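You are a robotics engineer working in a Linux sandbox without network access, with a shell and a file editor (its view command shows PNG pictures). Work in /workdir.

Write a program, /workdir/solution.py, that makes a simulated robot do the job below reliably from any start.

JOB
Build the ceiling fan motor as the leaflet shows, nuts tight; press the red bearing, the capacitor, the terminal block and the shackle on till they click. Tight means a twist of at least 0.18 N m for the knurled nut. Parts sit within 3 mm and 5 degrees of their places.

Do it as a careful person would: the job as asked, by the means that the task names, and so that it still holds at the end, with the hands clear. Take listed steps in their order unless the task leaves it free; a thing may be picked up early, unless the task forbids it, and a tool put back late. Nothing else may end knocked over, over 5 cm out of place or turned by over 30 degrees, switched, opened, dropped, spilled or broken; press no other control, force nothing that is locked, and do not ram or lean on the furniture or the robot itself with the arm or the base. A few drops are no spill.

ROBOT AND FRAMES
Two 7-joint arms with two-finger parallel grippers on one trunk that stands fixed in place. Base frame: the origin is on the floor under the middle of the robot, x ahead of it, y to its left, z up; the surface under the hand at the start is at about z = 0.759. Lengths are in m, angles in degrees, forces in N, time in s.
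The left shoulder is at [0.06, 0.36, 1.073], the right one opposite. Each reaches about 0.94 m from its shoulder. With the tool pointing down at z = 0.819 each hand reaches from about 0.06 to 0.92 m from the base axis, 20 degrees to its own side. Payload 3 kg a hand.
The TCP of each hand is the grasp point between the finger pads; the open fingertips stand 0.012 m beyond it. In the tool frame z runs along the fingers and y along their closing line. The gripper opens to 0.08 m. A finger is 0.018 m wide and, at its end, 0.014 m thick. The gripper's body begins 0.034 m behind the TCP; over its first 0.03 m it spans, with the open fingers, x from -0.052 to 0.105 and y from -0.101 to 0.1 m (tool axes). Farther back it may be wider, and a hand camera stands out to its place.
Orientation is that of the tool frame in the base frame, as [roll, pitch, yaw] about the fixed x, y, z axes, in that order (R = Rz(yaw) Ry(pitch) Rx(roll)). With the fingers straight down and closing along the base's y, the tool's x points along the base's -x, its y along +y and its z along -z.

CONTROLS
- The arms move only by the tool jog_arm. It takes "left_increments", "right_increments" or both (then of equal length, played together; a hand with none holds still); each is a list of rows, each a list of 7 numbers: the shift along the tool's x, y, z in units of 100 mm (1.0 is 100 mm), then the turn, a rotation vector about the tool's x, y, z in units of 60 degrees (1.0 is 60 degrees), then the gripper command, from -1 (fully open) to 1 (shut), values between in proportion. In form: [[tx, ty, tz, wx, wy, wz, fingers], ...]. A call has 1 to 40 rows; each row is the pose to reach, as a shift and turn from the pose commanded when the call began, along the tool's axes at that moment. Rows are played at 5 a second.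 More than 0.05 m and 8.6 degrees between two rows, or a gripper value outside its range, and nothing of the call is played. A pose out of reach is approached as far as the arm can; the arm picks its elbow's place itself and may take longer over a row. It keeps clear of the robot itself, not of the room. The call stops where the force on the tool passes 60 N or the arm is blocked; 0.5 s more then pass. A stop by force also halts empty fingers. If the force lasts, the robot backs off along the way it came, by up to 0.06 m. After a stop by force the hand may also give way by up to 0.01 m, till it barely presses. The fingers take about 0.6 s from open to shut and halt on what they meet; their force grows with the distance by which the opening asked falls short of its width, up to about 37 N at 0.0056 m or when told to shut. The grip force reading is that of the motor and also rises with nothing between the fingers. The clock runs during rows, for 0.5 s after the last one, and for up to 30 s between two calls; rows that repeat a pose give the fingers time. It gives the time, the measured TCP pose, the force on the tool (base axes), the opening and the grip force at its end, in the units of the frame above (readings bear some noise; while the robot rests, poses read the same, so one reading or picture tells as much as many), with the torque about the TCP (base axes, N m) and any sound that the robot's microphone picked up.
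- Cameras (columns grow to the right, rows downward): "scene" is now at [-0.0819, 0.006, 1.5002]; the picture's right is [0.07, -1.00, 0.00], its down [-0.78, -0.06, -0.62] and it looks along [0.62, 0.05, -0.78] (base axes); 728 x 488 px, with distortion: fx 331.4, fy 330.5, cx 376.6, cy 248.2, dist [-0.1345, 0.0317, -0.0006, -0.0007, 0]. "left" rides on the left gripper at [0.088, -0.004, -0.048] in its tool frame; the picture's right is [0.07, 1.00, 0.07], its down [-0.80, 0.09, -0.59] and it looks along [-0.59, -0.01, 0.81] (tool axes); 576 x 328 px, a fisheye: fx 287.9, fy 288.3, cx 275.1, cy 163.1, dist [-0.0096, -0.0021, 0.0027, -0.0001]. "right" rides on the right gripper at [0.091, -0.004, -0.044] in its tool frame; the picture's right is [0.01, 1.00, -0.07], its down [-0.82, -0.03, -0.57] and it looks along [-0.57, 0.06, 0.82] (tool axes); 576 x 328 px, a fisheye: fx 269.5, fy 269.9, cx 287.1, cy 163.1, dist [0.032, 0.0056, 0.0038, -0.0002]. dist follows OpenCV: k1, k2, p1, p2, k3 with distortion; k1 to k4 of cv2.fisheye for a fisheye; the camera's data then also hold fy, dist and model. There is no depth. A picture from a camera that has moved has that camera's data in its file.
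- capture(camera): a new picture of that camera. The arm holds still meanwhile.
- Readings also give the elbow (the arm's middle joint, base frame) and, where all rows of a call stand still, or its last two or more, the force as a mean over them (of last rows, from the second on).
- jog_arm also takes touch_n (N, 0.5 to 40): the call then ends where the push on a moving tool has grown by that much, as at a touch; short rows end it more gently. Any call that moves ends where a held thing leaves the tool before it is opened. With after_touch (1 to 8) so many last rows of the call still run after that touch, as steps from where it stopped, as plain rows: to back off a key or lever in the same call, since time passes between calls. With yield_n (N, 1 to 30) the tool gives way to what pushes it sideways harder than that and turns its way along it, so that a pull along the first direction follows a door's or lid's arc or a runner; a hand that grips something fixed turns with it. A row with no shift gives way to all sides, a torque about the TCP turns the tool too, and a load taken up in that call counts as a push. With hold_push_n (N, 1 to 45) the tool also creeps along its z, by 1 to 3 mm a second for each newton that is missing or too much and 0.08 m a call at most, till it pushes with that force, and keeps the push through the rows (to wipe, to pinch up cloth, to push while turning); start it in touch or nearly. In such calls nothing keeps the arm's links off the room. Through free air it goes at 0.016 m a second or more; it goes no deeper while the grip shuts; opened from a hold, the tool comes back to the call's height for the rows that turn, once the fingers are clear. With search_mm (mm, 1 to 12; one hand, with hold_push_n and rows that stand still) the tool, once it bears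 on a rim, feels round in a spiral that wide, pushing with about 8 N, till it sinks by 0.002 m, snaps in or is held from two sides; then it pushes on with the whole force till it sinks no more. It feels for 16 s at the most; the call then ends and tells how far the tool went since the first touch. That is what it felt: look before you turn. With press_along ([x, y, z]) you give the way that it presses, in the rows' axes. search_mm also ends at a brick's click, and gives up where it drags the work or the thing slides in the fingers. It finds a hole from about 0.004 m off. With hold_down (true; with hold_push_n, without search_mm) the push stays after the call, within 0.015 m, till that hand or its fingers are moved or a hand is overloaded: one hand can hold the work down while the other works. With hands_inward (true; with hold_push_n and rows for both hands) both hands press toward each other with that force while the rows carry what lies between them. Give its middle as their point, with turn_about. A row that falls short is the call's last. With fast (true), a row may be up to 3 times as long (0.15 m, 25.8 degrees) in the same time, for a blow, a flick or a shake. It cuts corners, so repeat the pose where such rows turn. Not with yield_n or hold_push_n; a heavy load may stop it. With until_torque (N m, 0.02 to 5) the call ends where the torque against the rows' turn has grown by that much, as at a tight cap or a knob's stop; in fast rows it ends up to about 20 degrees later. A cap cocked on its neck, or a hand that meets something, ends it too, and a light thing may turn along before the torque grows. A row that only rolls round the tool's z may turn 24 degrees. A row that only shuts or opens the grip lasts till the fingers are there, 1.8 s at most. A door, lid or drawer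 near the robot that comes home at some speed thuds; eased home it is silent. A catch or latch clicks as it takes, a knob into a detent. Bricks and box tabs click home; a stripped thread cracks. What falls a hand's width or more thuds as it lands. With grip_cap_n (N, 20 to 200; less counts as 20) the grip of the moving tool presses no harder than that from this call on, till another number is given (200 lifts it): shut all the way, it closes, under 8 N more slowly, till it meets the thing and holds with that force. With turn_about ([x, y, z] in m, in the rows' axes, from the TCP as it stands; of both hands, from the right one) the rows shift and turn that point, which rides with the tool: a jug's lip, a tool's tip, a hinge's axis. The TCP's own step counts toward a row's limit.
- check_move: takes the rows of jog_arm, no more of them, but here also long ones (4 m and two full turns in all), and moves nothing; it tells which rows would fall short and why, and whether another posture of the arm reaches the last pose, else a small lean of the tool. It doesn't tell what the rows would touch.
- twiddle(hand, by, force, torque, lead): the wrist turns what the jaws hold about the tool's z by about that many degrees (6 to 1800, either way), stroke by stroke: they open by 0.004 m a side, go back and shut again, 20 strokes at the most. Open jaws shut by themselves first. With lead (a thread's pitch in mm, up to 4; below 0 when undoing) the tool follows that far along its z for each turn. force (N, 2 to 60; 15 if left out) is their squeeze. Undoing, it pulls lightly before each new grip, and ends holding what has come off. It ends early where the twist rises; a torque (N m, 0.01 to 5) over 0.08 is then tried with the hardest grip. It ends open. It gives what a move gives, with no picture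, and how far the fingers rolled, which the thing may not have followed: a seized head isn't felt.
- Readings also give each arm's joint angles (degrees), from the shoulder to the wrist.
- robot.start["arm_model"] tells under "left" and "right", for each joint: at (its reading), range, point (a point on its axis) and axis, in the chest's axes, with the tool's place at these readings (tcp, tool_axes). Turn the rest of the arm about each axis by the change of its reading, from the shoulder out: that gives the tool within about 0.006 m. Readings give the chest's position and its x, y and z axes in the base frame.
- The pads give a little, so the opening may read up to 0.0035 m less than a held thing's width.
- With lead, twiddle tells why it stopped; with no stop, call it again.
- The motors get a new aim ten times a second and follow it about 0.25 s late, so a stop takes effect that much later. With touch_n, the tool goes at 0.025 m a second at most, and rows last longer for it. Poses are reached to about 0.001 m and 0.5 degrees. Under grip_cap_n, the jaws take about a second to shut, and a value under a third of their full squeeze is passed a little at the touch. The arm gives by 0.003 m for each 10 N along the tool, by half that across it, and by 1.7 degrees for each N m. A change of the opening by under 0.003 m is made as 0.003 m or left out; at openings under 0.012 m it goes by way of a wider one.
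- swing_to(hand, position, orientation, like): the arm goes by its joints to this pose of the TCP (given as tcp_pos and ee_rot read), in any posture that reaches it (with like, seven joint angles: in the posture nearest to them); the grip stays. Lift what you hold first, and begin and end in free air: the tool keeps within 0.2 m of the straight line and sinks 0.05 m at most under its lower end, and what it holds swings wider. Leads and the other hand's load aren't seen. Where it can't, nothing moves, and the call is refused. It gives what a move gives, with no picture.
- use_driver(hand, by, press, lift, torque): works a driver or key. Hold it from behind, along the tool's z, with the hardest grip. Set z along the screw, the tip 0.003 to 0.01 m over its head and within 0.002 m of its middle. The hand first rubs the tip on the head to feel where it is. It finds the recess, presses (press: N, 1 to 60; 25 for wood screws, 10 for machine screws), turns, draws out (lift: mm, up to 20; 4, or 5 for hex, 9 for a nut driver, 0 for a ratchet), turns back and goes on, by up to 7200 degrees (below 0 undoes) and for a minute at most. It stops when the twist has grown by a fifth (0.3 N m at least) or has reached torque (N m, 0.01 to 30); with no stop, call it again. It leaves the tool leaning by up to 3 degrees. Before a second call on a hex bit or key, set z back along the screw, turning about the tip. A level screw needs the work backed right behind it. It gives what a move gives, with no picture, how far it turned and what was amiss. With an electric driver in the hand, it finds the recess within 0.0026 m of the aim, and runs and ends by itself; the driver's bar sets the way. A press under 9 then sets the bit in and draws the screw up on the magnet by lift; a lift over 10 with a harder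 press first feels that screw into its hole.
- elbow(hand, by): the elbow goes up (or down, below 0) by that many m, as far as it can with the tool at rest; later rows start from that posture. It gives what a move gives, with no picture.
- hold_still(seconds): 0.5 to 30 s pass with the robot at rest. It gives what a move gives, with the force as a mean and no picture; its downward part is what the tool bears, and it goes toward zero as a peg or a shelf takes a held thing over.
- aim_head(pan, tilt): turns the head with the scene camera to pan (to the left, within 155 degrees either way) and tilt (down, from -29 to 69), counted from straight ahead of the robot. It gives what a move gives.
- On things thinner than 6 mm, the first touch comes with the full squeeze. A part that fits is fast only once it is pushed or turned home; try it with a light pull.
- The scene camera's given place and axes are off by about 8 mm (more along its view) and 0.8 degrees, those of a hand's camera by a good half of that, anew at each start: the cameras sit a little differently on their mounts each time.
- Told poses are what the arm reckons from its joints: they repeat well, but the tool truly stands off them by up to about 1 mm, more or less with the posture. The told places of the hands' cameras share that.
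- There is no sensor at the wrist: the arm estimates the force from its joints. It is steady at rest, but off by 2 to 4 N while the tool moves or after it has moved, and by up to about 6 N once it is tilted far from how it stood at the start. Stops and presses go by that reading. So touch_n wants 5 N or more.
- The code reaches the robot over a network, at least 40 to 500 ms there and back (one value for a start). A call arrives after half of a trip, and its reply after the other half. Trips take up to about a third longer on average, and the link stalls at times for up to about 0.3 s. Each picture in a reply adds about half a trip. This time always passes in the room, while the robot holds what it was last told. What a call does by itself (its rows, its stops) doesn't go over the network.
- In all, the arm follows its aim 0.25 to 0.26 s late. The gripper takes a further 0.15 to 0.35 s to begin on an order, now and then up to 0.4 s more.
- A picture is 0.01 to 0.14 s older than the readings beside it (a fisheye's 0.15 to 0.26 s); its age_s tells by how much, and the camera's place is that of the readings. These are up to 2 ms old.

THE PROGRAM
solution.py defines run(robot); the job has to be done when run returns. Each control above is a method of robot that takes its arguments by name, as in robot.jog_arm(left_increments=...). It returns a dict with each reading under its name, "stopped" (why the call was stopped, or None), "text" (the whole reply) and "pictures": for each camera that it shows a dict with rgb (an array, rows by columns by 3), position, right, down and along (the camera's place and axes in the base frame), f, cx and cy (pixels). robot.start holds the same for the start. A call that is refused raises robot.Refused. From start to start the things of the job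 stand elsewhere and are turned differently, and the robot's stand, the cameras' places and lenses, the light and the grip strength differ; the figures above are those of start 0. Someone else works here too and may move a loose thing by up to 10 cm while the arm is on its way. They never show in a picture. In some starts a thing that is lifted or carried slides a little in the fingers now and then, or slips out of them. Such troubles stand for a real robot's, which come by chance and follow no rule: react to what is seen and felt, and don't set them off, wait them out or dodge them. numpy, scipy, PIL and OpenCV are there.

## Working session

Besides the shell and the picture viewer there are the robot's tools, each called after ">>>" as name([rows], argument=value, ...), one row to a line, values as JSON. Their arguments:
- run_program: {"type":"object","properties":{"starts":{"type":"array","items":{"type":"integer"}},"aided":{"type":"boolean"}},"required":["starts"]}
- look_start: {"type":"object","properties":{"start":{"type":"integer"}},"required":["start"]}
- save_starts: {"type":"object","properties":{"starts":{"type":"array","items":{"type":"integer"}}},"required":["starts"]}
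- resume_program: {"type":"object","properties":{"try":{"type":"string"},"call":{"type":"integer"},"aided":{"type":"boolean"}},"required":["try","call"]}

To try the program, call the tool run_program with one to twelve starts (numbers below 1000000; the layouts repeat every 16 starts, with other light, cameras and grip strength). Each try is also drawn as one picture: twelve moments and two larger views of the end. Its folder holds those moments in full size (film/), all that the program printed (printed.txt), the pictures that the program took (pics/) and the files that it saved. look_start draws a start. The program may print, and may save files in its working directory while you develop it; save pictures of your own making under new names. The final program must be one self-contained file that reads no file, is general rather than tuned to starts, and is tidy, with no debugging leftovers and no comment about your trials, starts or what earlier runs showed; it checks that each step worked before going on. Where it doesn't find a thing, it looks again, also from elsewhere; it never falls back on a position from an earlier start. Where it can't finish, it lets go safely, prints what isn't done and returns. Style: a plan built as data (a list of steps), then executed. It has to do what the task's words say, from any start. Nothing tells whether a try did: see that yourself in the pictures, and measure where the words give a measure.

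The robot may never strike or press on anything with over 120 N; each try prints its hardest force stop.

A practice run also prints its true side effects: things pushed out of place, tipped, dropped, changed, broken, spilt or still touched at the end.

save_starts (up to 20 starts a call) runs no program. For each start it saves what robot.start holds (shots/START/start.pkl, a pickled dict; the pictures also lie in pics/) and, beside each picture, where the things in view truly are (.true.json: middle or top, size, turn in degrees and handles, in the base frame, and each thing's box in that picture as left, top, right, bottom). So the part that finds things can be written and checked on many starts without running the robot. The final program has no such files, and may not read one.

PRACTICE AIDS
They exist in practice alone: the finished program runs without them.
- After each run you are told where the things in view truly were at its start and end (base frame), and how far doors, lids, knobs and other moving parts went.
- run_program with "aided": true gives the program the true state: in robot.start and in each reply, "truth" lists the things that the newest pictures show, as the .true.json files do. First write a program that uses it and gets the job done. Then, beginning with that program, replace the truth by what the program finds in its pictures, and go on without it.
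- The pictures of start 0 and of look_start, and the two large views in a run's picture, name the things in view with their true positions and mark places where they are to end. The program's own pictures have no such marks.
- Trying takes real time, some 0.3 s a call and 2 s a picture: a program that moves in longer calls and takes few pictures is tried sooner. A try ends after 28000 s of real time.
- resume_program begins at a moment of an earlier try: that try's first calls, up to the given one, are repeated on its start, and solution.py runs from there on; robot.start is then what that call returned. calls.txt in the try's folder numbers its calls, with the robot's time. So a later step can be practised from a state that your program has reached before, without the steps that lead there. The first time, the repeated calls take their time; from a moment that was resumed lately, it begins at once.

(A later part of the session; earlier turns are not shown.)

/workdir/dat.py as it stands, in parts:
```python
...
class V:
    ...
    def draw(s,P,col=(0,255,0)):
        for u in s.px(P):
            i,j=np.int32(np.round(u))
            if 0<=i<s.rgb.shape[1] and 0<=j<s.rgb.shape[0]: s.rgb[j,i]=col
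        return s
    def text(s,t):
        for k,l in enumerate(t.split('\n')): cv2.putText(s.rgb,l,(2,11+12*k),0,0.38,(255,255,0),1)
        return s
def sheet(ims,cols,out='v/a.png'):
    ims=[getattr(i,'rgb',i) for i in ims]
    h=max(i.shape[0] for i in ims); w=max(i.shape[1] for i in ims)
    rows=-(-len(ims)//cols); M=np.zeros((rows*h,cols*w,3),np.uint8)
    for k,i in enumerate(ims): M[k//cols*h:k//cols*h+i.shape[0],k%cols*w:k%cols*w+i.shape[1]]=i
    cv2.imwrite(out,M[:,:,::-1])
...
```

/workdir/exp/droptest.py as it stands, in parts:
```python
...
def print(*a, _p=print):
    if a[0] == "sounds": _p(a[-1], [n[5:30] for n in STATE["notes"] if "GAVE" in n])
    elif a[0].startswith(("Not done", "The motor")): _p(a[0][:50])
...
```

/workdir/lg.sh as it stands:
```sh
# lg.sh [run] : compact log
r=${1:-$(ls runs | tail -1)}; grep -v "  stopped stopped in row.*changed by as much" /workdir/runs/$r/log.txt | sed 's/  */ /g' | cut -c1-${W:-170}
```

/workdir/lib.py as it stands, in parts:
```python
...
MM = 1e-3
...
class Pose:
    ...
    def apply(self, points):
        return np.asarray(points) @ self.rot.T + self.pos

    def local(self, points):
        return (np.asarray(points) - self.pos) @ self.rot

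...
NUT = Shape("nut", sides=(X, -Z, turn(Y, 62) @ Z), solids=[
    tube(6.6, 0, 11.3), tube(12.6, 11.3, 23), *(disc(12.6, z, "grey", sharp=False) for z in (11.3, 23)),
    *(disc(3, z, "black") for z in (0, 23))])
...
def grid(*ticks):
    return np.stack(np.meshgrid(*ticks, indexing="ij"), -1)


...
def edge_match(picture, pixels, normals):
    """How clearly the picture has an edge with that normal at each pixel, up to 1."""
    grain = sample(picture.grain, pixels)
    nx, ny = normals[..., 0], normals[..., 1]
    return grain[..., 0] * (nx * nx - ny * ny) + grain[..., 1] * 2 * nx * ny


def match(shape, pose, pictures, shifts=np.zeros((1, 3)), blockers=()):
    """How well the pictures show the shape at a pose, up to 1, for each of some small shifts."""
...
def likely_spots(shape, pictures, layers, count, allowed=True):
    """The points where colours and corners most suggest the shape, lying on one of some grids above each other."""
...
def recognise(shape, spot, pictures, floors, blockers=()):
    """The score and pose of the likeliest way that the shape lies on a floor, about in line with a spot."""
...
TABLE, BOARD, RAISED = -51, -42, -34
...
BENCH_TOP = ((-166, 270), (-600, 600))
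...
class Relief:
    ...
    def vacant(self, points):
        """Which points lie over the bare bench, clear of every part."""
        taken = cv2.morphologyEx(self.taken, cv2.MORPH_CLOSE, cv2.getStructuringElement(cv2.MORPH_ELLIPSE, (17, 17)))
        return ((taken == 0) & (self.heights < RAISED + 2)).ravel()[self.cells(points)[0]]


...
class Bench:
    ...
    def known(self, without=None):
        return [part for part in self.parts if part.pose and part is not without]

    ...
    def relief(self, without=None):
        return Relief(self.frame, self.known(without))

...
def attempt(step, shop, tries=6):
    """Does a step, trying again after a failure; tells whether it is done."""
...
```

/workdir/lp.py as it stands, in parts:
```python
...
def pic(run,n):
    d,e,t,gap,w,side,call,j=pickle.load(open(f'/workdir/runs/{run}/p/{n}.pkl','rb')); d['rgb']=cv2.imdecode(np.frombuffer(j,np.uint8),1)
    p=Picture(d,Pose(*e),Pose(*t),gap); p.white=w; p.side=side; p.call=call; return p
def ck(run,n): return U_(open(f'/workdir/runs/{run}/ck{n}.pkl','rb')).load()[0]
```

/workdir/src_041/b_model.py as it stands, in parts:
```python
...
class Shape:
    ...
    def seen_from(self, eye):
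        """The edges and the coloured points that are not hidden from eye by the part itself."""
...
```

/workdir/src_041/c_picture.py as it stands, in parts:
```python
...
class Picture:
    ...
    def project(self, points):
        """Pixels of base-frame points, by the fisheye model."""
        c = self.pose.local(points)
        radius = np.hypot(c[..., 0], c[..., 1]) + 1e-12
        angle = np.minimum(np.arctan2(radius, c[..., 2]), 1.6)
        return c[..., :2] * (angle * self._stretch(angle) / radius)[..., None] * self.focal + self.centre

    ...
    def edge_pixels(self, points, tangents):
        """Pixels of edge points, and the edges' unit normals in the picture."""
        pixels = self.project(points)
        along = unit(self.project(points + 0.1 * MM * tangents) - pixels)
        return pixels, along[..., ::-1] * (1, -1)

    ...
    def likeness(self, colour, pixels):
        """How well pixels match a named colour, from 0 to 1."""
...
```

```bash
cd /workdir; cat > gu.sh <<'E'
# gu.sh run: the story of each step that was given up
W=${W:-130} sh lg.sh $1 | grep -vE "hover|  *at \(|lower |unload| motor 0|guide | press |in hand| down | shut " | sed 's/ q \[\[.*//; s/\[.attempt.*//; s/ change.*//; s/ p[0-9]* / /' | awk '/TESTDROP/{b=""; n=0} {if(n<'${2:-16}') b=b "\n" $0; n++} /GAVE UP/{print b; print "...", n, $0; b=""; n=0} /==== done/{b=""; n=0}'
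E
for s in 41 47 48; do echo == $s; sh gu.sh 043_start$s 14; done
```

```text
== 41

 601 932 NOTE TESTDROP 19 27 (501.7 361.4 828.3)
 601 932 TROUBLE put on nut 1 the left arm did not get through (test drop) 
 609 944 inspect 0.00 0.06 (-6.6 0.4 -8.1) tilt 10.55 yaw -0.83 TRUE d[-179.1, 126.2, -58.3] yaw 178.0 tilt 0 z [0.768, 0.791
 618 959 found nut (683.1 503.5 805.3) tilt 90.00 [0.36, 0.3, 0.1, 0.19, 0.1, 0.09]
 626 976 examine nut 0.21 (691.1 510.4 776.7) tilt 70.53 yaw 126.16
 636 996 rummaged nut 0.13 (379.1 256.4 794.0) 90.00 12
 682 1074 TROUBLE put on nut 1 the nut is not to be seen 
 688 1087 inspect 0.03 0.04 (-1.7 0.1 -6.2) tilt 7.47 yaw 0.09 TRUE d[-184.0, 127.6, -60.3] yaw 178.0 tilt 0 z [0.768, 0.791]
 698 1103 rummaged nut 0.12 (386.0 249.1 787.8) 90.00 12
 744 1177 TROUBLE put on nut 1 the nut is not to be seen 
 750 1190 inspect 0.01 0.05 (2.1 1.8 -6.1) tilt 7.99 yaw -0.30 TRUE d[-185.1, 127.1, -60.4] yaw 178.0 tilt 0 z [0.768, 0.791]
 760 1208 found nut (689.4 551.6 795.8) tilt 90.00 [0.42, 0.12, 0.13, 0.14, 0.28, 0.29]
 767 1221 examine nut 0.19 (684.6 540.1 767.3) tilt 65.15 yaw 165.35
 777 1240 found nut (685.5 503.4 802.7) tilt 90.00 [0.34, 0.3, 0.11, 0.23, 0.09, 0.26]
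... 20  802 1289 NOTE GAVE UP put on nut 1
== 47

 607 974 NOTE TESTDROP 6 11 (535.0 81.2 864.5)
 607 974 TROUBLE put on washer 3 the left arm did not get through (test drop) 
 614 984 inspect 0.08 0.06 (-0.3 0.8 8.9) tilt 4.41 yaw -0.02 TRUE d[-6.5, 109.1, -43.4] yaw -153.0 tilt 1 z [0.787, 0.789]
 623 997 found washer (529.7 143.9 763.5) tilt 0.00 [0.79, 0.59, 0.59, 0.59, 0.0, 0.01]
 630 1008 examine washer 0.80 (529.9 143.9 764.8) tilt 0.00 yaw 0.86
 630 1008 TROUBLE put on washer 3 there is no way to grip the washer 
 638 1029 examine washer 0.81 (529.8 143.6 763.5) tilt 0.00 yaw 0.68
 638 1029 TROUBLE put on washer 3 there is no way to grip the washer 
 646 1050 examine washer 0.81 (529.5 144.1 765.2) tilt 0.00 yaw 6.43
 646 1050 TROUBLE put on washer 3 there is no way to grip the washer 
 646 1050 NOTE GAVE UP put on washer 3
... 11  646 1050 NOTE GAVE UP put on washer 3

 698 1140 NOTE TESTDROP 11 18 (543.7 -15.8 874.0)
 698 1140 TROUBLE put on nut 1 the left arm did not get through (test drop) 
 704 1147 inspect 0.00 0.03 (6.9 -4.6 10.1) tilt 17.22 yaw -0.40 TRUE d[-126.7, 213.5, -67.4] yaw 71.0 tilt 0 z [0.772, 0.795
 715 1167 rummaged nut 0.17 (533.9 31.3 845.3) 39.01 11
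 759 1248 found nut (762.7 -202.0 785.7) tilt 35.73 [0.13, 0.48, 0.27, 0.17, 0.41, 0.37]
 767 1266 examine nut 0.12 (788.2 -192.2 774.4) tilt 47.23 yaw 134.18
 776 1282 rummaged nut 0.16 (533.2 31.7 846.7) 47.98 8
 820 1358 TROUBLE put on nut 1 the nut is not to be seen 
 826 1372 inspect 0.01 0.03 (-2.9 -1.9 -7.3) tilt 13.85 yaw -0.58 TRUE d[-117.0, 206.2, -50.1] yaw 71.0 tilt 0 z [0.772, 0.79
 838 1394 rummaged nut 0.16 (533.9 31.1 845.6) 38.94 9
 882 1465 TROUBLE put on nut 1 the nut is not to be seen 
 888 1478 inspect 0.00 0.03 (-2.6 -0.7 -7.8) tilt 10.46 yaw -0.07 TRUE d[-117.2, 205.8, -49.8] yaw 71.0 tilt 0 z [0.772, 0.79
 900 1499 rummaged nut 0.16 (592.9 105.3 814.6) 98.88 10
 944 1572 TROUBLE put on nut 1 the nut is not to be seen 
... 15  944 1572 NOTE GAVE UP put on nut 1
== 48

 822 1350 NOTE TESTDROP 10 16 (527.3 30.9 870.8)
 822 1350 TROUBLE put on nut 3 the left arm did not get through (test drop) 
 828 1358 inspect 0.02 0.07 (0.3 9.7 -4.3) tilt 13.85 yaw 0.93 TRUE d[-33.0, 18.4, -2.3] yaw -3.0 tilt 90 z [0.814, 0.846]
 837 1373 found nut (614.5 236.8 784.4) tilt 51.34 [0.1, 0.47, 0.11, 0.43, 0.47, 0.43]
 844 1391 examine nut 0.15 (622.0 224.1 779.6) tilt 82.28 yaw 173.82
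 853 1408 found nut (618.7 242.8 780.3) tilt 51.65 [0.1, 0.09, 0.45, 0.46, 0.44, 0.44]
 860 1425 examine nut 0.13 (619.4 235.3 778.2) tilt 52.37 yaw 164.23
 860 1425 found nut (601.2 140.3 785.9) tilt 46.93 [0.12, 0.38, 0.16, 0.21, 0.0, 0.19]
 868 1444 examine nut 0.18 (612.1 144.3 783.4) tilt 58.46 yaw 134.86
 868 1444 TROUBLE put on nut 3 the nut is not where it seemed to be 
 875 1456 inspect 0.01 0.03 (-5.1 0.7 2.9) tilt 10.90 yaw -0.05 TRUE d[-27.6, 26.7, -9.6] yaw -3.0 tilt 90 z [0.814, 0.846]
 884 1473 rummaged nut 0.14 (696.6 180.4 817.1) 76.24 10
 931 1551 TROUBLE put on nut 3 the nut is not to be seen 
 937 1564 inspect 0.02 0.05 (-2.6 1.9 -5.1) tilt 21.64 yaw -2.54 TRUE d[-35.9, 23.9, -1.0] yaw -3.0 tilt 90 z [0.814, 0.846]
... 22  985 1662 NOTE GAVE UP put on nut 3
```

```bash
cd /workdir; cat src/dev.py lp.py pv.py; sed -n 1,40p t46.py; ls runs/043_start41 | head -20; ls runs/043_start41/pics | wc -l
```

```text
import os, pickle, time, sys, io, traceback
FINDS = {}
STATE = dict(calls=0, t=0, pics=0, notes=[], sounds=[], maxf=0)
CONF = dict(resume=None, stop=None)
def log(*a):
    def f(v):
        if isinstance(v, np.ndarray): return "(" + " ".join("%.1f" % x for x in v.ravel() * 1000) + ")"
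        if isinstance(v, (float, np.floating)): return "%.2f" % v
        return str(v)
    line = "%4d %4.0f p%d " % (STATE["calls"], STATE["t"], STATE["pics"]) + " ".join(f(v) for v in a)
    if a[0] in ("SLID", "searched", "missing", "check_move", "motor not seen", "NOTE"): STATE["notes"].append(str(STATE["calls"]) + ":" + " ".join(f(v) for v in a)[:40])
    if os.getcwd() != "/workdir":
        with open("log.txt", "a") as o: o.write(line + "\n")
    elif os.environ.get("V"): print(line)
def truth(shape, pose):
    t = STATE.get("truth")
    if not t: return ""
    t = t["things"] if isinstance(t, dict) else t
    m = pose.apply(shape.middle); t = [x for x in t if shape.name.split()[-1] == x["name"].split()[-1] and "centre" in x]
    if not t: return "TRUE none"
    x = min(t, key=lambda x: np.linalg.norm(x["centre"] - m))
    return "TRUE d%s yaw %s tilt %s z %s" % (((x["centre"] - m) / MM).round(1).tolist(), x.get("yaw"), x.get("tilt"), x.get("foot_top_z"))
def log_reply(arm):
    r = arm.reply; STATE["t"] = r["t"]; STATE["maxf"] = max(STATE["maxf"], np.linalg.norm(arm.force))
    h = [l for l in r["text"].splitlines() if "heard" in l]
    if h: STATE["sounds"].append("%d:%s" % (STATE["calls"], h[0][7:30])); log("  ~", h)
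    if arm.stopped and "as much as" not in arm.stopped: log("  stopped", arm.stopped, arm.pose.pos, arm.force * MM)
    if np.linalg.norm(arm.force[:2]) > 14: log("  SIDEFORCE", arm.force * MM, arm.pose.pos)
def log_picture(arm, picture, data):
    STATE["pics"] += 1
    os.makedirs("p", exist_ok=True)
    d = {k: v for k, v in data.items() if k != "rgb"}
    pickle.dump((d, (arm.mount_error.pos, arm.mount_error.rot), (arm.pose.pos, arm.pose.rot), arm.gap, picture.white, arm.side, STATE["calls"], cv2.imencode(".jpg", picture.rgb, [1, 97, cv2.IMWRITE_JPEG_SAMPLING_FACTOR, 0x111111])[1].tobytes()), open("p/%d.pkl" % STATE["pics"], "wb"))
def log_trouble(step, trouble):
    log("TROUBLE", step.name, trouble, [f.name for f in traceback.extract_tb(trouble.__traceback__)])
SHAPES = {s.name: s for s in (HOUSING, *KIT, *PROPS.values())}
CLASSES = {k: v for k, v in list(globals().items()) if isinstance(v, type) and v.__module__ == Pose.__module__}
class P_(pickle.Pickler):
    def persistent_id(self, o):
        if isinstance(o, Shape): return ("s", o.name)
        if isinstance(o, type) and CLASSES.get(o.__name__) is o: return ("c", o.__name__)
        if o is STATE.get("robot", 0): return ("r", 0)
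class U_(pickle.Unpickler):
    def persistent_load(self, i): return SHAPES[i[1]] if i[0] == "s" else CLASSES[i[1]] if i[0] == "c" else STATE.get("robot")
def checkpoint(shop, plan):
    n = len(make_plan()) - len(plan)
    log("==== done", n, make_plan()[n - 1].name, "q", [a.angles.round().astype(int).tolist() for a in shop.arms])
    with open("ck%d.pkl" % n, "wb") as o: P_(o).dump((shop, STATE["calls"]))
    if CONF["stop"] == n: del plan[:]
def restore(shop, plan):
    for k in CONF.get("skip", ()): plan[k - 1].do = lambda shop: None
    if CONF["resume"]:
        name, n = CONF["resume"]
        fresh = shop
        shop, calls = U_(open("/workdir/runs/%s/ck%d.pkl" % (name, n), "rb")).load()
        for a, b in zip([shop, *shop.arms], [fresh, *fresh.arms]): a.__dict__ = {**b.__dict__, **a.__dict__}
        for a, b in zip(shop.arms, fresh.arms): a.body = b.body
        STATE["calls"] += CONF.get("call", calls)
        for p in shop.bench.known(): p.pose = Pose(p.pose.pos, Rotation.from_matrix(p.pose.rot).as_matrix())
        for a in shop.arms: a._read(STATE["robot"].start)
        return shop, plan[n:]
    return shop, plan
def summary(shop):
    log("END", [(p.shape.name, (p.middle * 1000).round(1).tolist()) for p in shop.bench.fitted()][:1])
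    print("sounds", *STATE["sounds"], "| notes", STATE["notes"][:12], "| maxF %.0f pics %d cpu %.0f" % (STATE["maxf"], STATE["pics"], time.process_time()))
class Counting:
    def __init__(self, robot): self._r = robot
    def __getattr__(self, k):
        v = getattr(self._r, k)
        if k in ("start", "Refused"): return v
        def call(*a, **kw):
            STATE["calls"] += 1
            r = v(*a, **kw)
            if r.get("truth"): STATE["truth"] = r["truth"]
            return r
        return call
_run = run
def run(robot):
    STATE["robot"] = Counting(robot)
    _run(STATE["robot"])
from dat import *
def pic(run,n):
    d,e,t,gap,w,side,call,j=pickle.load(open(f'/workdir/runs/{run}/p/{n}.pkl','rb')); d['rgb']=cv2.imdecode(np.frombuffer(j,np.uint8),1)
    p=Picture(d,Pose(*e),Pose(*t),gap); p.white=w; p.side=side; p.call=call; return p
def ck(run,n): return U_(open(f'/workdir/runs/{run}/ck{n}.pkl','rb')).load()[0]
# pv.py run cols n1 n2 ...   whole pictures
from lp import *
import sys
sheet([cv2.putText(pic(sys.argv[1],int(n)).rgb.copy(),n,(5,20),0,.6,(255,255,0),1) for n in sys.argv[3:]],int(sys.argv[2]))
from lp import *
import lib,glob,os
RUNS={0:('038_start16',1),1:('039_start17',22),2:('039_start18',22),3:('037_start3',1),4:('037_start4',1),5:('039_start21',22),6:('039_start22',22),7:('037_start7',1),8:('039_start24',22),9:('039_start25',22),10:('037_start10',1),11:('037_start11',1),12:('039_start28',22),14:('038_start30',1),15:('037_start15',1)}
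def state(L,upto):
    shop=ck(*RUNS[L]); b=shop.bench; b.mirages=[]
    for f in make_plan()[1:upto]:
        if isinstance(f,Fit): p=f.choose_part(b); p.seat=f.seat; p.pose=b.housing.pose@f.seat
    return shop
if __name__=='__main__':
  for L in map(int,sys.argv[1:]):
    shop=state(L,7); b=shop.bench; out=[]
    for p in b.known():
        if p.shape is WASHER: b.note(p,Pose(p.pose.pos,b.frame.rot).at_height(b.floors[2]))
    for k in range(4):
        f=make_plan()[7+k]; p=f.choose_part(b); t=plan_transfer(b,shop.arms,p,[f.place(b)],12*MM,[])
        xy=(b.frame.local(p.middle)*1000).round()[:2].astype(int).tolist()
        if t:
            g=t.grasp.tool; q=t.arm.kinematics.solve(p.pose@g,-10)
            out.append('%d,%d %s y%d p%d r%d c%.0f op%d rs%d q%d'%(*xy,t.arm.side[0],round(wrap(g.yaw-180)),round(np.degrees(np.arcsin(g.rot[2,0]))),round(np.degrees(np.arcsin(g.rot[2,1]))),t.grasp.cost,t.opening*1000+.1,t.rise*1000,q[5]))
        else: out.append('%s NONE'%xy)
        p.seat=f.seat; p.pose=f.place(b)
    print(L,' | '.join(out),flush=True)
calls.txt
ck1.pkl
ck10.pkl
ck11.pkl
ck12.pkl
ck13.pkl
ck14.pkl
ck15.pkl
ck16.pkl
ck17.pkl
ck18.pkl
ck19.pkl
ck2.pkl
ck20.pkl
ck21.pkl
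ck22.pkl
ck23.pkl
ck3.pkl
ck4.pkl
ck5.pkl
544
```

```bash
cd /workdir; grep -nE "TESTDROP|rummaged|found nut|inspect" runs/043_start41/log.txt | awk '$2>=590 && $2<700' | cut -c1-110 | head; grep -E "plan nut|gripped" runs/043_start41/log.txt | awk '$1>=580 && $1<605' | cut -c1-150;  sed -n '596,622p' runs/043_start41/calls.txt | cut -c1-150
```

```text
218: 601  932 p124 NOTE TESTDROP 19 27 (501.7 361.4 828.3)
220: 609  944 p126 inspect 0.00 0.06 (-6.6 0.4 -8.1) tilt 10.55 yaw -0.83 TRUE d[-179.1, 126.2, -58.3] yaw 178
222: 618  959 p129 found nut (683.1 503.5 805.3) tilt 90.00 [0.36, 0.3, 0.1, 0.19, 0.1, 0.09]
224: 636  996 p134 rummaged nut 0.13 (379.1 256.4 794.0) 90.00 12
226: 688 1087 p150 inspect 0.03 0.04 (-1.7 0.1 -6.2) tilt 7.47 yaw 0.09 TRUE d[-184.0, 127.6, -60.3] yaw 178.0
228: 698 1103 p153 rummaged nut 0.12 (386.0 249.1 787.8) 90.00 12
 591  902 p122 plan nut left cost 55.26 pitch 128.00 open 80.00 yaws -293.86 -103.92 tilts 52.00 41.64 rise 0.57
 597  925 p123 gripped True 24.30 25.00 (-0.0 -0.1 0.6) 32.10
596 922.9 s jog_arm
597 924.7 s jog_arm
598 924.8 s capture
599 926.4 s jog_arm
600 926.6 s check_move
601 931.6 s jog_arm
602 933.1 s jog_arm
603 935.4 s jog_arm
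604 938.9 s swing_to
605 940.5 s jog_arm
606 940.7 s capture
607 943.5 s swing_to
608 944.5 s jog_arm
609 944.6 s capture
610 948.0 s swing_to
611 949.0 s jog_arm
612 949.1 s capture
613 952.0 s swing_to
614 953.0 s jog_arm
615 953.1 s capture
616 958.1 s swing_to
617 959.1 s jog_arm
618 959.2 s capture
619 964.3 s jog_arm
620 966.6 s swing_to
621 968.8 s jog_arm
622 969.0 s capture
```

```bash
cd /workdir; python pv.py 043_start41 3 122 127 128 129 133 134; sed -n '205,219p' runs/043_start41/log.txt | cut -c1-150
```

```text
 558  852 p113 lower 7 (1.0 -0.3 0.6) F (0.3 -0.3 0.8) 
 558  852 p113   at (1.0 -0.3 0.6)
 559  853 p113   unload (-0.8 0.5 -1.0) (434.9 -67.9 836.9)
 569  865 p115 inspect 0.54 0.55 (-0.4 0.1 0.2) tilt 5.02 yaw -0.21 TRUE d[-0.5, 0.5, -0.5] yaw -133.0 tilt 0 z [0.827, 0.829]
 569  865 p115 motor 0.37 0.42 (505.1 -8.9 819.3) -5.58
 569  865 p115 ==== done 11 put on washer 4 q [[-4, -3, -1, 130, 0, 53, -4], [46, 19, 2, 120, -1, 41, -36]]
 576  876 p117 examine nut 0.06 (425.5 224.5 790.1) tilt 100.64 yaw 107.47 change (0.6 -1.1 1.3)
 585  891 p120 found nut (507.7 234.3 788.8) tilt 180.00 [0.47, 0.39, 0.22, 0.31, 0.1, 0.1]
 591  902 p122 examine nut 0.42 (508.1 234.5 788.8) tilt 180.00 yaw -51.57 change (0.4 0.2 -0.0)
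 591  902 p122 plan nut left cost 55.26 pitch 128.00 open 80.00 yaws -293.86 -103.92 tilts 52.00 41.64 rise 0.57
 594  919 p123 hover 0.54 (-0.3 -0.0 0.0) 1.38 (-0.5 0.0 0.0)
 596  923 p123   down (-0.5 0.0 0.1) (0.3 1.5 3.1) None
 597  925 p123 gripped True 24.30 25.00 (-0.0 -0.1 0.6) 32.10
 601  932 p124 NOTE TESTDROP 19 27 (501.7 361.4 828.3)
 601  932 p124 TROUBLE put on nut 1 the left arm did not get through (test drop) ['attempt', 'do', 'fetch', 'put_down', 'carry', 'carry', 'travel']
```

View /workdir/v/a.png

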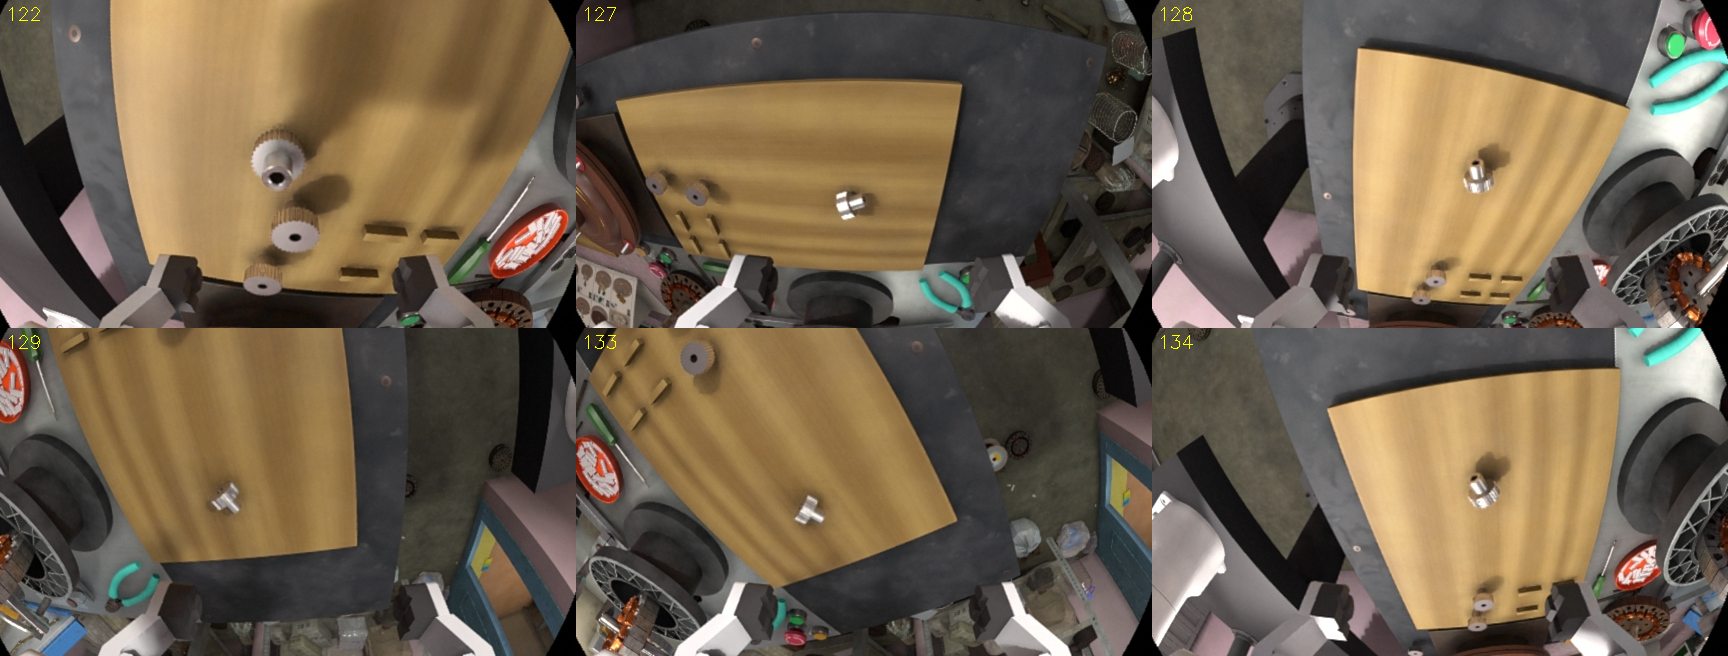

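```bash
cd /workdir; cat src/d_vision.py; grep -n "least" src/b_model.py; cat dat.py | head -40; cat > t62.py <<'E'
from lp import *
import lib,sys
run='043_start41'
shop=ck(run,11); b=shop.bench
print([(p.middle*1000).round().tolist()+[round(p.pose.tilt)] for p in b.known() if p.shape is NUT])
for ns in ((127,128,129),(132,133,134)):
    ps=[pic(run,n) for n in ns]
    (x0, x1), (y0, y1) = BENCH_TOP
    cells = b.frame.apply(grid(np.arange(x0, x1, 2), np.arange(y0, y1, 2), [TABLE])[:, :, 0] * MM)
    layers = [cells, cells + (BOARD - TABLE) * MM * Z]
    for s in likely_spots(NUT,ps,layers,6,b.relief().vacant(cells)):
        sc,p=recognise(NUT,s,ps,b.floors); print((s*1000).round(),round(sc,2),(p.apply(NUT.middle)*1000).round(),round(p.tilt))
E
OMP_NUM_THREADS=1 python t62.py
```

```text
# ------------------------------------------------------------------------- finding parts

FREE, LEVEL, SLIDE, SHIFT = (0, 1, 2, 3, 4, 5), (0, 1, 2, 5), (0, 1, 5), (0, 1, 2)  # of 3 shifts and 3 turns
COARSE, FINE = (5, 4, 3, 2, 2, 1.5), (2, 1.5, 1.5)  # how far edges are sought in each round, in pixels


def grid(*ticks):
    return np.stack(np.meshgrid(*ticks, indexing="ij"), -1)


def lattice(*ticks):
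    """All combinations of some ticks, one in each row."""
    return grid(*ticks).reshape(-1, len(ticks))


def edge_match(picture, pixels, normals):
    """How clearly the picture has an edge with that normal at each pixel, up to 1."""
    grain = sample(picture.grain, pixels)
    nx, ny = normals[..., 0], normals[..., 1]
    return grain[..., 0] * (nx * nx - ny * ny) + grain[..., 1] * 2 * nx * ny


def match(shape, pose, pictures, shifts=np.zeros((1, 3)), blockers=()):
    """How well the pictures show the shape at a pose, up to 1, for each of some small shifts."""
    total, weight = np.zeros(len(shifts)), 0.0
    middle = pose.apply(shape.middle)
    for picture in pictures:
        edges, patches = shape.seen_from(pose.local(picture.pose.pos))
        groups = [thinned(edges, max(140, len(edges) // 3)), *(thinned(p, 24) for p in patches.values())]
        seen = picture.sees(pose.apply(np.vstack([g[:, :3] for g in groups])), blockers)
        seen = np.split(seen, np.cumsum([len(g) for g in groups])[:-1])
        share = seen[0].mean()
        if share < 0.2:
            continue
        edges, *points = (g[s] for g, s in zip(groups, seen))
        slide = (picture.project(middle + shifts) - picture.project(middle))[:, None]
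        pixels, normals = picture.edge_pixels(pose.apply(edges[:, :3]), edges[:, 3:] @ pose.rot.T)
        outline = edge_match(picture, pixels + slide, normals).mean(1)
        tints = [picture.likeness(colour, picture.project(pose.apply(p)) + slide).mean(1)
                 for colour, p in zip(patches, points) if len(p)]
        total += share * np.maximum(outline, 0) * (0.2 + 0.8 * np.mean(np.sqrt(tints), axis=0) ** 2 if tints else 0.5)
        weight += share
    return total / max(weight, 0.4 + 0.25 * len(pictures))


def ranked_matches(shape, poses, pictures, shifts, blockers=()):
    """Each pose at its best shift, with its score before it; the best first."""
    scores = [match(shape, pose, pictures, shifts, blockers) for pose in poses]
    finds = [(s.max(), pose.shifted(shifts[s.argmax()])) for s, pose in zip(scores, poses)]
    return sorted(finds, key=lambda find: -find[0])


def best_match(shape, poses, pictures, shifts=np.zeros((1, 3)), blockers=()):
    return ranked_matches(shape, poses, pictures, shifts, blockers)[0]


def find_edges(picture, pixels, normals, reach):
    """How far along each normal the nearest clear edge lies, in pixels, and how much it counts."""
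    steps = np.arange(-np.ceil(2 * reach) - 1, np.ceil(2 * reach) + 2) / 2
    slopes = sample(picture.slopes, pixels[:, None] + normals[:, None] * steps[:, None])
    nx, ny = normals[:, :1], normals[:, 1:]
    power = np.maximum(slopes[..., 0] * nx * nx + slopes[..., 1] * ny * ny + 2 * slopes[..., 2] * nx * ny, 0)
    clarity = (power / (slopes[..., 0] + slopes[..., 1] + 1))[:, 1:-1] ** 2
    before, here, after = (np.sqrt(power[:, k:len(steps) - 2 + k]) for k in range(3))
    peaks = (here >= before) & (here > after)
    best = np.arange(len(pixels)), np.argmax(peaks * clarity * here ** 0.3 * np.exp(-(steps[1:-1] / reach) ** 2), 1)
    between = (before - after)[best] / np.minimum((before - 2 * here + after)[best], -1e-6) / 4
    return steps[1:-1][best[1]] + np.clip(between, -0.25, 0.25), (peaks * clarity)[best]


def fit(shape, pose, pictures, freedom=FREE, reaches=COARSE, blockers=()):
    """The pose nearby at which the shape's edges lie best on those in the pictures."""
    freedom = list(freedom)
    for reach in reaches:
        middle, rows, misses, weights = pose.apply(shape.middle), [], [], []
        for picture in pictures:
            edges = shape.seen_from(pose.local(picture.pose.pos))[0]
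            edges = edges[picture.sees(pose.apply(edges[:, :3]), blockers)]
            if len(edges) < 8:
                continue
            points = pose.apply(edges[:, :3])
            pixels, normals = picture.edge_pixels(points, edges[:, 3:] @ pose.rot.T)
            miss, weight = find_edges(picture, pixels, normals, reach)
            moved = picture.project(points[:, None] + MM * np.eye(3)) - pixels[:, None]
            pull = (moved * normals[:, None]).sum(2)
            rows.append(np.c_[pull, np.cross(points - middle, pull) / shape.radius])
            misses.append(miss)
            weights.append(weight)
        if not rows:
            break
        rows, misses, weights = np.vstack(rows)[:, freedom], np.concatenate(misses), np.concatenate(weights)
        step = np.zeros(6)
        for _ in range(4):
            weighted = rows.T * weights / (1 + ((misses - rows @ step[freedom]) / (0.35 * reach)) ** 2)
            step[freedom] = np.linalg.solve(weighted @ rows + 0.3 * np.eye(len(freedom)), weighted @ misses)
        rot = cv2.Rodrigues(step[3:] * MM / shape.radius)[0] @ pose.rot
        pose = Pose(middle + step[:3] * MM - rot @ shape.middle, rot)
    return pose


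126:    least: the lowest match with the pictures that counts as seeing it.
133:    least: float = 0.28
import pickle,numpy as np,cv2
from lib import *
def load(s):
    d=pickle.load(open(f'data/s{s}.pkl','rb')); P=[]
    for p in d['pics']:
        q=Picture(p['data'],Pose(*d['err'][p['side']]),Pose(*p['tool']),p['gap']); q.tag=p['tag']; q.side=p['side']; P.append(q)
    for side in ('left','right'):
        w=np.median([p.finger_tint for p in P if p.side==side],0)
        for p in P:
            if p.side==side: p.white=np.float32(w)
    return P,Pose(*pickle.load(open('data/B.pkl','rb'))[s]),list(d['truth'].values())
class V:
    def __init__(s,p,pt,half,n,gain=1):
        o=p.pose.pos; a=np.array(pt)-o; d=np.linalg.norm(a); a/=d
        r=unit(np.cross(a,Z)) if a[2]>-0.97 else unit(np.cross(a,X)); dn=np.cross(a,r); s.f=n/2*d/half; s.c=n/2-.5; s.pose=Pose(o,np.c_[r,dn,a])
        u,v=np.meshgrid(np.arange(n),np.arange(n))
        uv=p.project(o+a+((u-s.c)/s.f)[...,None]*r+((v-s.c)/s.f)[...,None]*dn).astype(np.float32)
        s.rgb=cv2.remap(p.rgb,uv[...,0],uv[...,1],cv2.INTER_CUBIC)
        if gain!=1: s.rgb=np.uint8(255*(s.rgb/255.)**(1/gain))
    def px(s,P):
        c=s.pose.local(P).reshape(-1,3); return c[:,:2]/c[:,2:]*s.f+s.c
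    def draw(s,P,col=(0,255,0)):
        for u in s.px(P):
            i,j=np.int32(np.round(u))
            if 0<=i<s.rgb.shape[1] and 0<=j<s.rgb.shape[0]: s.rgb[j,i]=col
        return s
    def text(s,t):
        for k,l in enumerate(t.split('\n')): cv2.putText(s.rgb,l,(2,11+12*k),0,0.38,(255,255,0),1)
        return s
def sheet(ims,cols,out='v/a.png'):
    ims=[getattr(i,'rgb',i) for i in ims]
    h=max(i.shape[0] for i in ims); w=max(i.shape[1] for i in ims)
    rows=-(-len(ims)//cols); M=np.zeros((rows*h,cols*w,3),np.uint8)
    for k,i in enumerate(ims): M[k//cols*h:k//cols*h+i.shape[0],k%cols*w:k%cols*w+i.shape[1]]=i
    cv2.imwrite(out,M[:,:,::-1])
def ortho(p,B,x0,x1,y0,y1,z,res):
    A,C=np.meshgrid(np.arange(x1,x0,-res),np.arange(y1,y0,-res),indexing='ij')
    uv=p.project(B.apply(np.stack([A,C,A*0+z],-1))).astype(np.float32)
    return cv2.remap(p.rgb,uv[...,0],uv[...,1],cv2.INTER_CUBIC)
[[379.0, 49.0, 780.0, 0], [503.0, 143.0, 789.0, 0], [519.0, 196.0, 789.0, 0], [425.0, 226.0, 789.0, 0]]
[525. 184. 791.] 0.31 [519. 195. 789.] 0
[683. 509. 789.] 0.29 [683. 504. 805.] 90
[662. 445. 791.] 0.1 [665. 447. 776.] 42
[684. 483. 791.] 0.2 [700. 485. 775.] 47
[553. 369. 780.] 0.06 [562. 366. 778.] 59
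[682. 441. 780.] 0.09 [664. 448. 781.] 104
[688. 523. 800.] 0.11 [709. 530. 781.] 21
[683. 449. 800.] 0.13 [687. 456. 791.] 57
[668. 442. 791.] 0.19 [672. 451. 792.] 57
[415. 570. 800.] 0.0 [405. 560. 780.] 0
[552. 359. 791.] 0.14 [545. 358. 790.] 90
[525. 184. 791.] 0.43 [520. 196. 789.] 0
```

```bash
cd /workdir; sed -n 118,219p src/b_model.py; grep -n -A32 "^COLOURS\|^PALETTE\|def likeness" src/c_picture.py | head -90; cat > t63.py <<'E'
from lp import *
run='043_start41'
shop=ck(run,11); b=shop.bench
ps=[pic(run,n) for n in (127,128,129,132,133,134)]
sc,p=recognise(NUT,np.array([.552,.359,.791]),ps[3:],b.floors)
ims=[];im2=[]
for q in ps:
    v=V(q,p.apply(NUT.middle),.03,220); im2.append(v.rgb.copy())
    e,pa=NUT.seen_from(p.local(q.pose.pos)); v.draw(p.apply(e[:,:3]))
    pix,no=q.edge_pixels(p.apply(e[:,:3]),e[:,3:]@p.rot.T)
    v.text('%.2f e%.2f\n'%(match(NUT,p,[q])[0],edge_match(q,pix,no).mean())+'\n'.join('%s %d %.2f'%(c,len(x),q.likeness(c,q.project(p.apply(x))).mean()) for c,x in pa.items()))
    ims.append(v)
sheet(im2+ims,6)
E
OMP_NUM_THREADS=1 python t63.py
```

```text
@dataclass(eq=False)
class Shape:
    """What a kind of part looks like. Its origin is under its middle, with z up as it is fitted.

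    period: the turn about z after which it looks the same (0 if it is round).
    flips: whether it is the same upside down.
    sides: its other directions that may point up while it lies on the bench.
    least: the lowest match with the pictures that counts as seeing it.
    """
    name: str
    solids: list
    period: float = 0.0
    flips: bool = False
    sides: tuple = ()
    least: float = 0.28

    @cached_property
    def body(self):
        return [s for s in self.solids if not s.paint]

    @cached_property
    def skin(self):
        return np.vstack([s.surface(max(4 * MM, s.half[0] / 10)) for s in self.body])

    @cached_property
    def fine_skin(self):
        return np.vstack([s.surface(1.5 * MM) for s in self.body])

    @cached_property
    def height(self):
        return self.skin[:, 2].max()

    @cached_property
    def radius(self):
        return np.linalg.norm(self.skin[:, :2], axis=1).max()

    @cached_property
    def middle(self):
        return self.height / 2 * Z

    @cached_property
    def landmark(self):
        """The middle of its main colour."""
        return next(iter(self.patches.values()))[:, 2].mean() * Z

    @cached_property
    def spins(self):
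        """Turns about z that leave it looking the same."""
        return [Pose(rot=turn(Z, yaw)) for yaw in np.arange(0, 360, self.period or 10)]

    def rests(self, step):
        """The orientations in which it may lie on a level face, turned in steps of so many degrees."""
        spans = {up: self.period if abs(up[2]) == 1 else 180 if self.flips else 360 for up in map(tuple, (Z, *self.sides))}
        return [turn(Z, yaw) @ turn_onto(np.array(up), Z) for up, span in spans.items() for yaw in np.arange(0, span or 1, step)]

    @cached_property
    def spacing(self):
        return np.clip(self.radius / 14, 1.5 * MM, 4 * MM)

    @cached_property
    def sharp_edges(self):
        """Edge points and directions, without those that lie flush in a face or inside the body."""
        kept = []
        for solid in self.solids:
            if solid.sharp:
                points, tangents = solid.edges(self.spacing)
                across = unit(np.cross(tangents, [0.36, 0.48, 0.8]))
                probes = points + 0.2 * MM * np.tensordot(spokes(16)[:, :2], [across, np.cross(tangents, across)], 1)
                filled = np.any([s.distance(probes) < 0 for s in self.body], axis=0).mean(0)
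                kept.append(np.c_[points, tangents][filled < (0.6 if solid.paint else 0.4)])
        return np.vstack(kept)

    @cached_property
    def patches(self):
        """Surface points by colour."""
        patches = {}
        for k, solid in enumerate(self.solids):
            if solid.colour:
                points = solid.surface(1.5 * self.spacing, inset=1.6 * MM)
                for other in self.body:
                    points = points[other.distance(points) > -0.1 * MM]
                for other in self.solids[k + 1:]:
                    points = points[other.distance(points) > 1 * MM]
                patches[solid.colour] = np.vstack([patches.get(solid.colour, np.empty((0, 3))), points])
        return {colour: thinned(points, 90) for colour, points in patches.items()}

    def lying(self, rot, spot):
        """The pose with that orientation in which it rests on a level face, its landmark over spot."""
        return Pose(spot - np.array([*(rot @ self.landmark)[:2], (self.skin @ rot[2]).min()]), rot)

    def seen_from(self, eye):
        """The edges and the coloured points that are not hidden from eye by the part itself."""
        outlines = [np.hstack(s.outline(eye, self.spacing)) for s in self.body if s.round and s.sharp]
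        groups = [np.vstack([self.sharp_edges, *outlines]), *self.patches.values()]
        points = np.vstack([g[:, :3] for g in groups])
        hidden = np.any([s.hides(points, eye) for s in self.body], axis=0)
        hidden = np.split(hidden, np.cumsum([len(g) for g in groups])[:-1])
        edges, *patches = (g[~h] for g, h in zip(groups, hidden))
        return edges, {c: p for c, p in zip(self.patches, patches) if len(p)}


5:COLOURS = {
6-    "red": (0, 26, (0.25, 0.4, 2, 3), ANY),
7-    "brown": (8, 28, (0.2, 0.35, 2, 3), ANY),
8-    "copper": (25, 24, (0.55, 0.7, 2, 3), ANY),
9-    "yellow": (45, 32, (0.48, 0.62, 2, 3), ANY),
10-    "brass": (35, 60, (0.12, 0.25, 2, 3), ANY),
11-    "green": (135, 80, (0.15, 0.3, 2, 3), ANY),
12-    "blue": (222, 50, (0.15, 0.3, 2, 3), ANY),
13-    "white": (0, 999, (-2, -1, 0.16, 0.3), (0.7, 1.1, 98, 99)),
14-    "grey": (0, 999, (-2, -1, 0.12, 0.25), (0.45, 0.85, 98, 99)),
15-    "black": (0, 999, (-2, -1, 0.35, 0.6), (-2, -1, 0.5, 0.8)),
16-}
17-
18-
19-def packed(shares):
20-    """An image of values from 0 to 1, in a byte each."""
21-    return np.uint8(np.clip(shares, 0, 1) * 255 + 0.5)
22-
23-
24-def sample(image, pixels):
25-    """The values of a plain or packed image at pixels of any array shape; zero outside it."""
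26-    flat = np.asarray(pixels, np.float32).reshape(-1, 2)
27-    padded = np.resize(flat, (len(flat) // 256 + 1, 256, 2))
28-    values = cv2.remap(image, padded, None, cv2.INTER_LINEAR).reshape(-1, *image.shape[2:])
29-    values = values[:len(flat)].reshape(*np.shape(pixels)[:-1], *image.shape[2:])
30-    return values / np.float32(255) if image.dtype == np.uint8 else values
31-
32-
33-class Picture:
34-    """A hand camera's picture, with the camera's and the tool's pose."""
35-
36-    def __init__(self, data, mount_error, tool, gap):
37-        self.rgb = np.ascontiguousarray(data["rgb"], dtype=np.uint8)
--
134:    def likeness(self, colour, pixels):
135-        """How well pixels match a named colour, from 0 to 1."""
136-        if colour not in self._likeness:
137-            hue, saturation, value = self.tones()
138-            middle, width, saturations, values = COLOURS[colour]
139-            match = np.clip(2 - 2 * np.abs(wrap(hue - middle)) / width, 0, 1)
140-            match = match * np.interp(saturation, saturations, (0, 1, 1, 0)) * np.interp(value, values, (0, 1, 1, 0))
141-            self._likeness[colour] = packed(match)
142-        return sample(self._likeness[colour], pixels)
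143-
144-
145-def find_mount_error(pictures):
146-    """The pose of a camera relative to its told pose, from features seen in several pictures."""
147-    sift, matcher = cv2.SIFT_create(900, contrastThreshold=0.015), cv2.BFMatcher()
148-    features = []
149-    for picture in pictures:
150-        points, codes = sift.detectAndCompute(cv2.cvtColor(picture.rgb, cv2.COLOR_RGB2GRAY), None)
151-        features.append((picture.bearings(np.array([p.pt for p in points]) - 0.25), codes))
152-    index, bearings = [], []
153-    for i, j in itertools.combinations(range(len(pictures)), 2):
154-        for best, second in matcher.knnMatch(features[i][1], features[j][1], k=2):
155-            a, b = features[i][0][best.queryIdx], features[j][0][best.trainIdx]
156-            rides_along = np.linalg.norm(a - b) < 0.01
157-            if best.distance < 0.75 * second.distance and not rides_along:
158-                index.append((i, j))
159-                bearings.append((a, b))
160-    index, bearings = np.array(index), np.array(bearings)
161-    rots = np.array([p.told.rot for p in pictures])[index]
162-    places = np.array([p.told.pos for p in pictures])[index]
163-
164-    def as_pose(x):
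165-        return Pose(x[:3], cv2.Rodrigues(x[3:])[0])
166-
```

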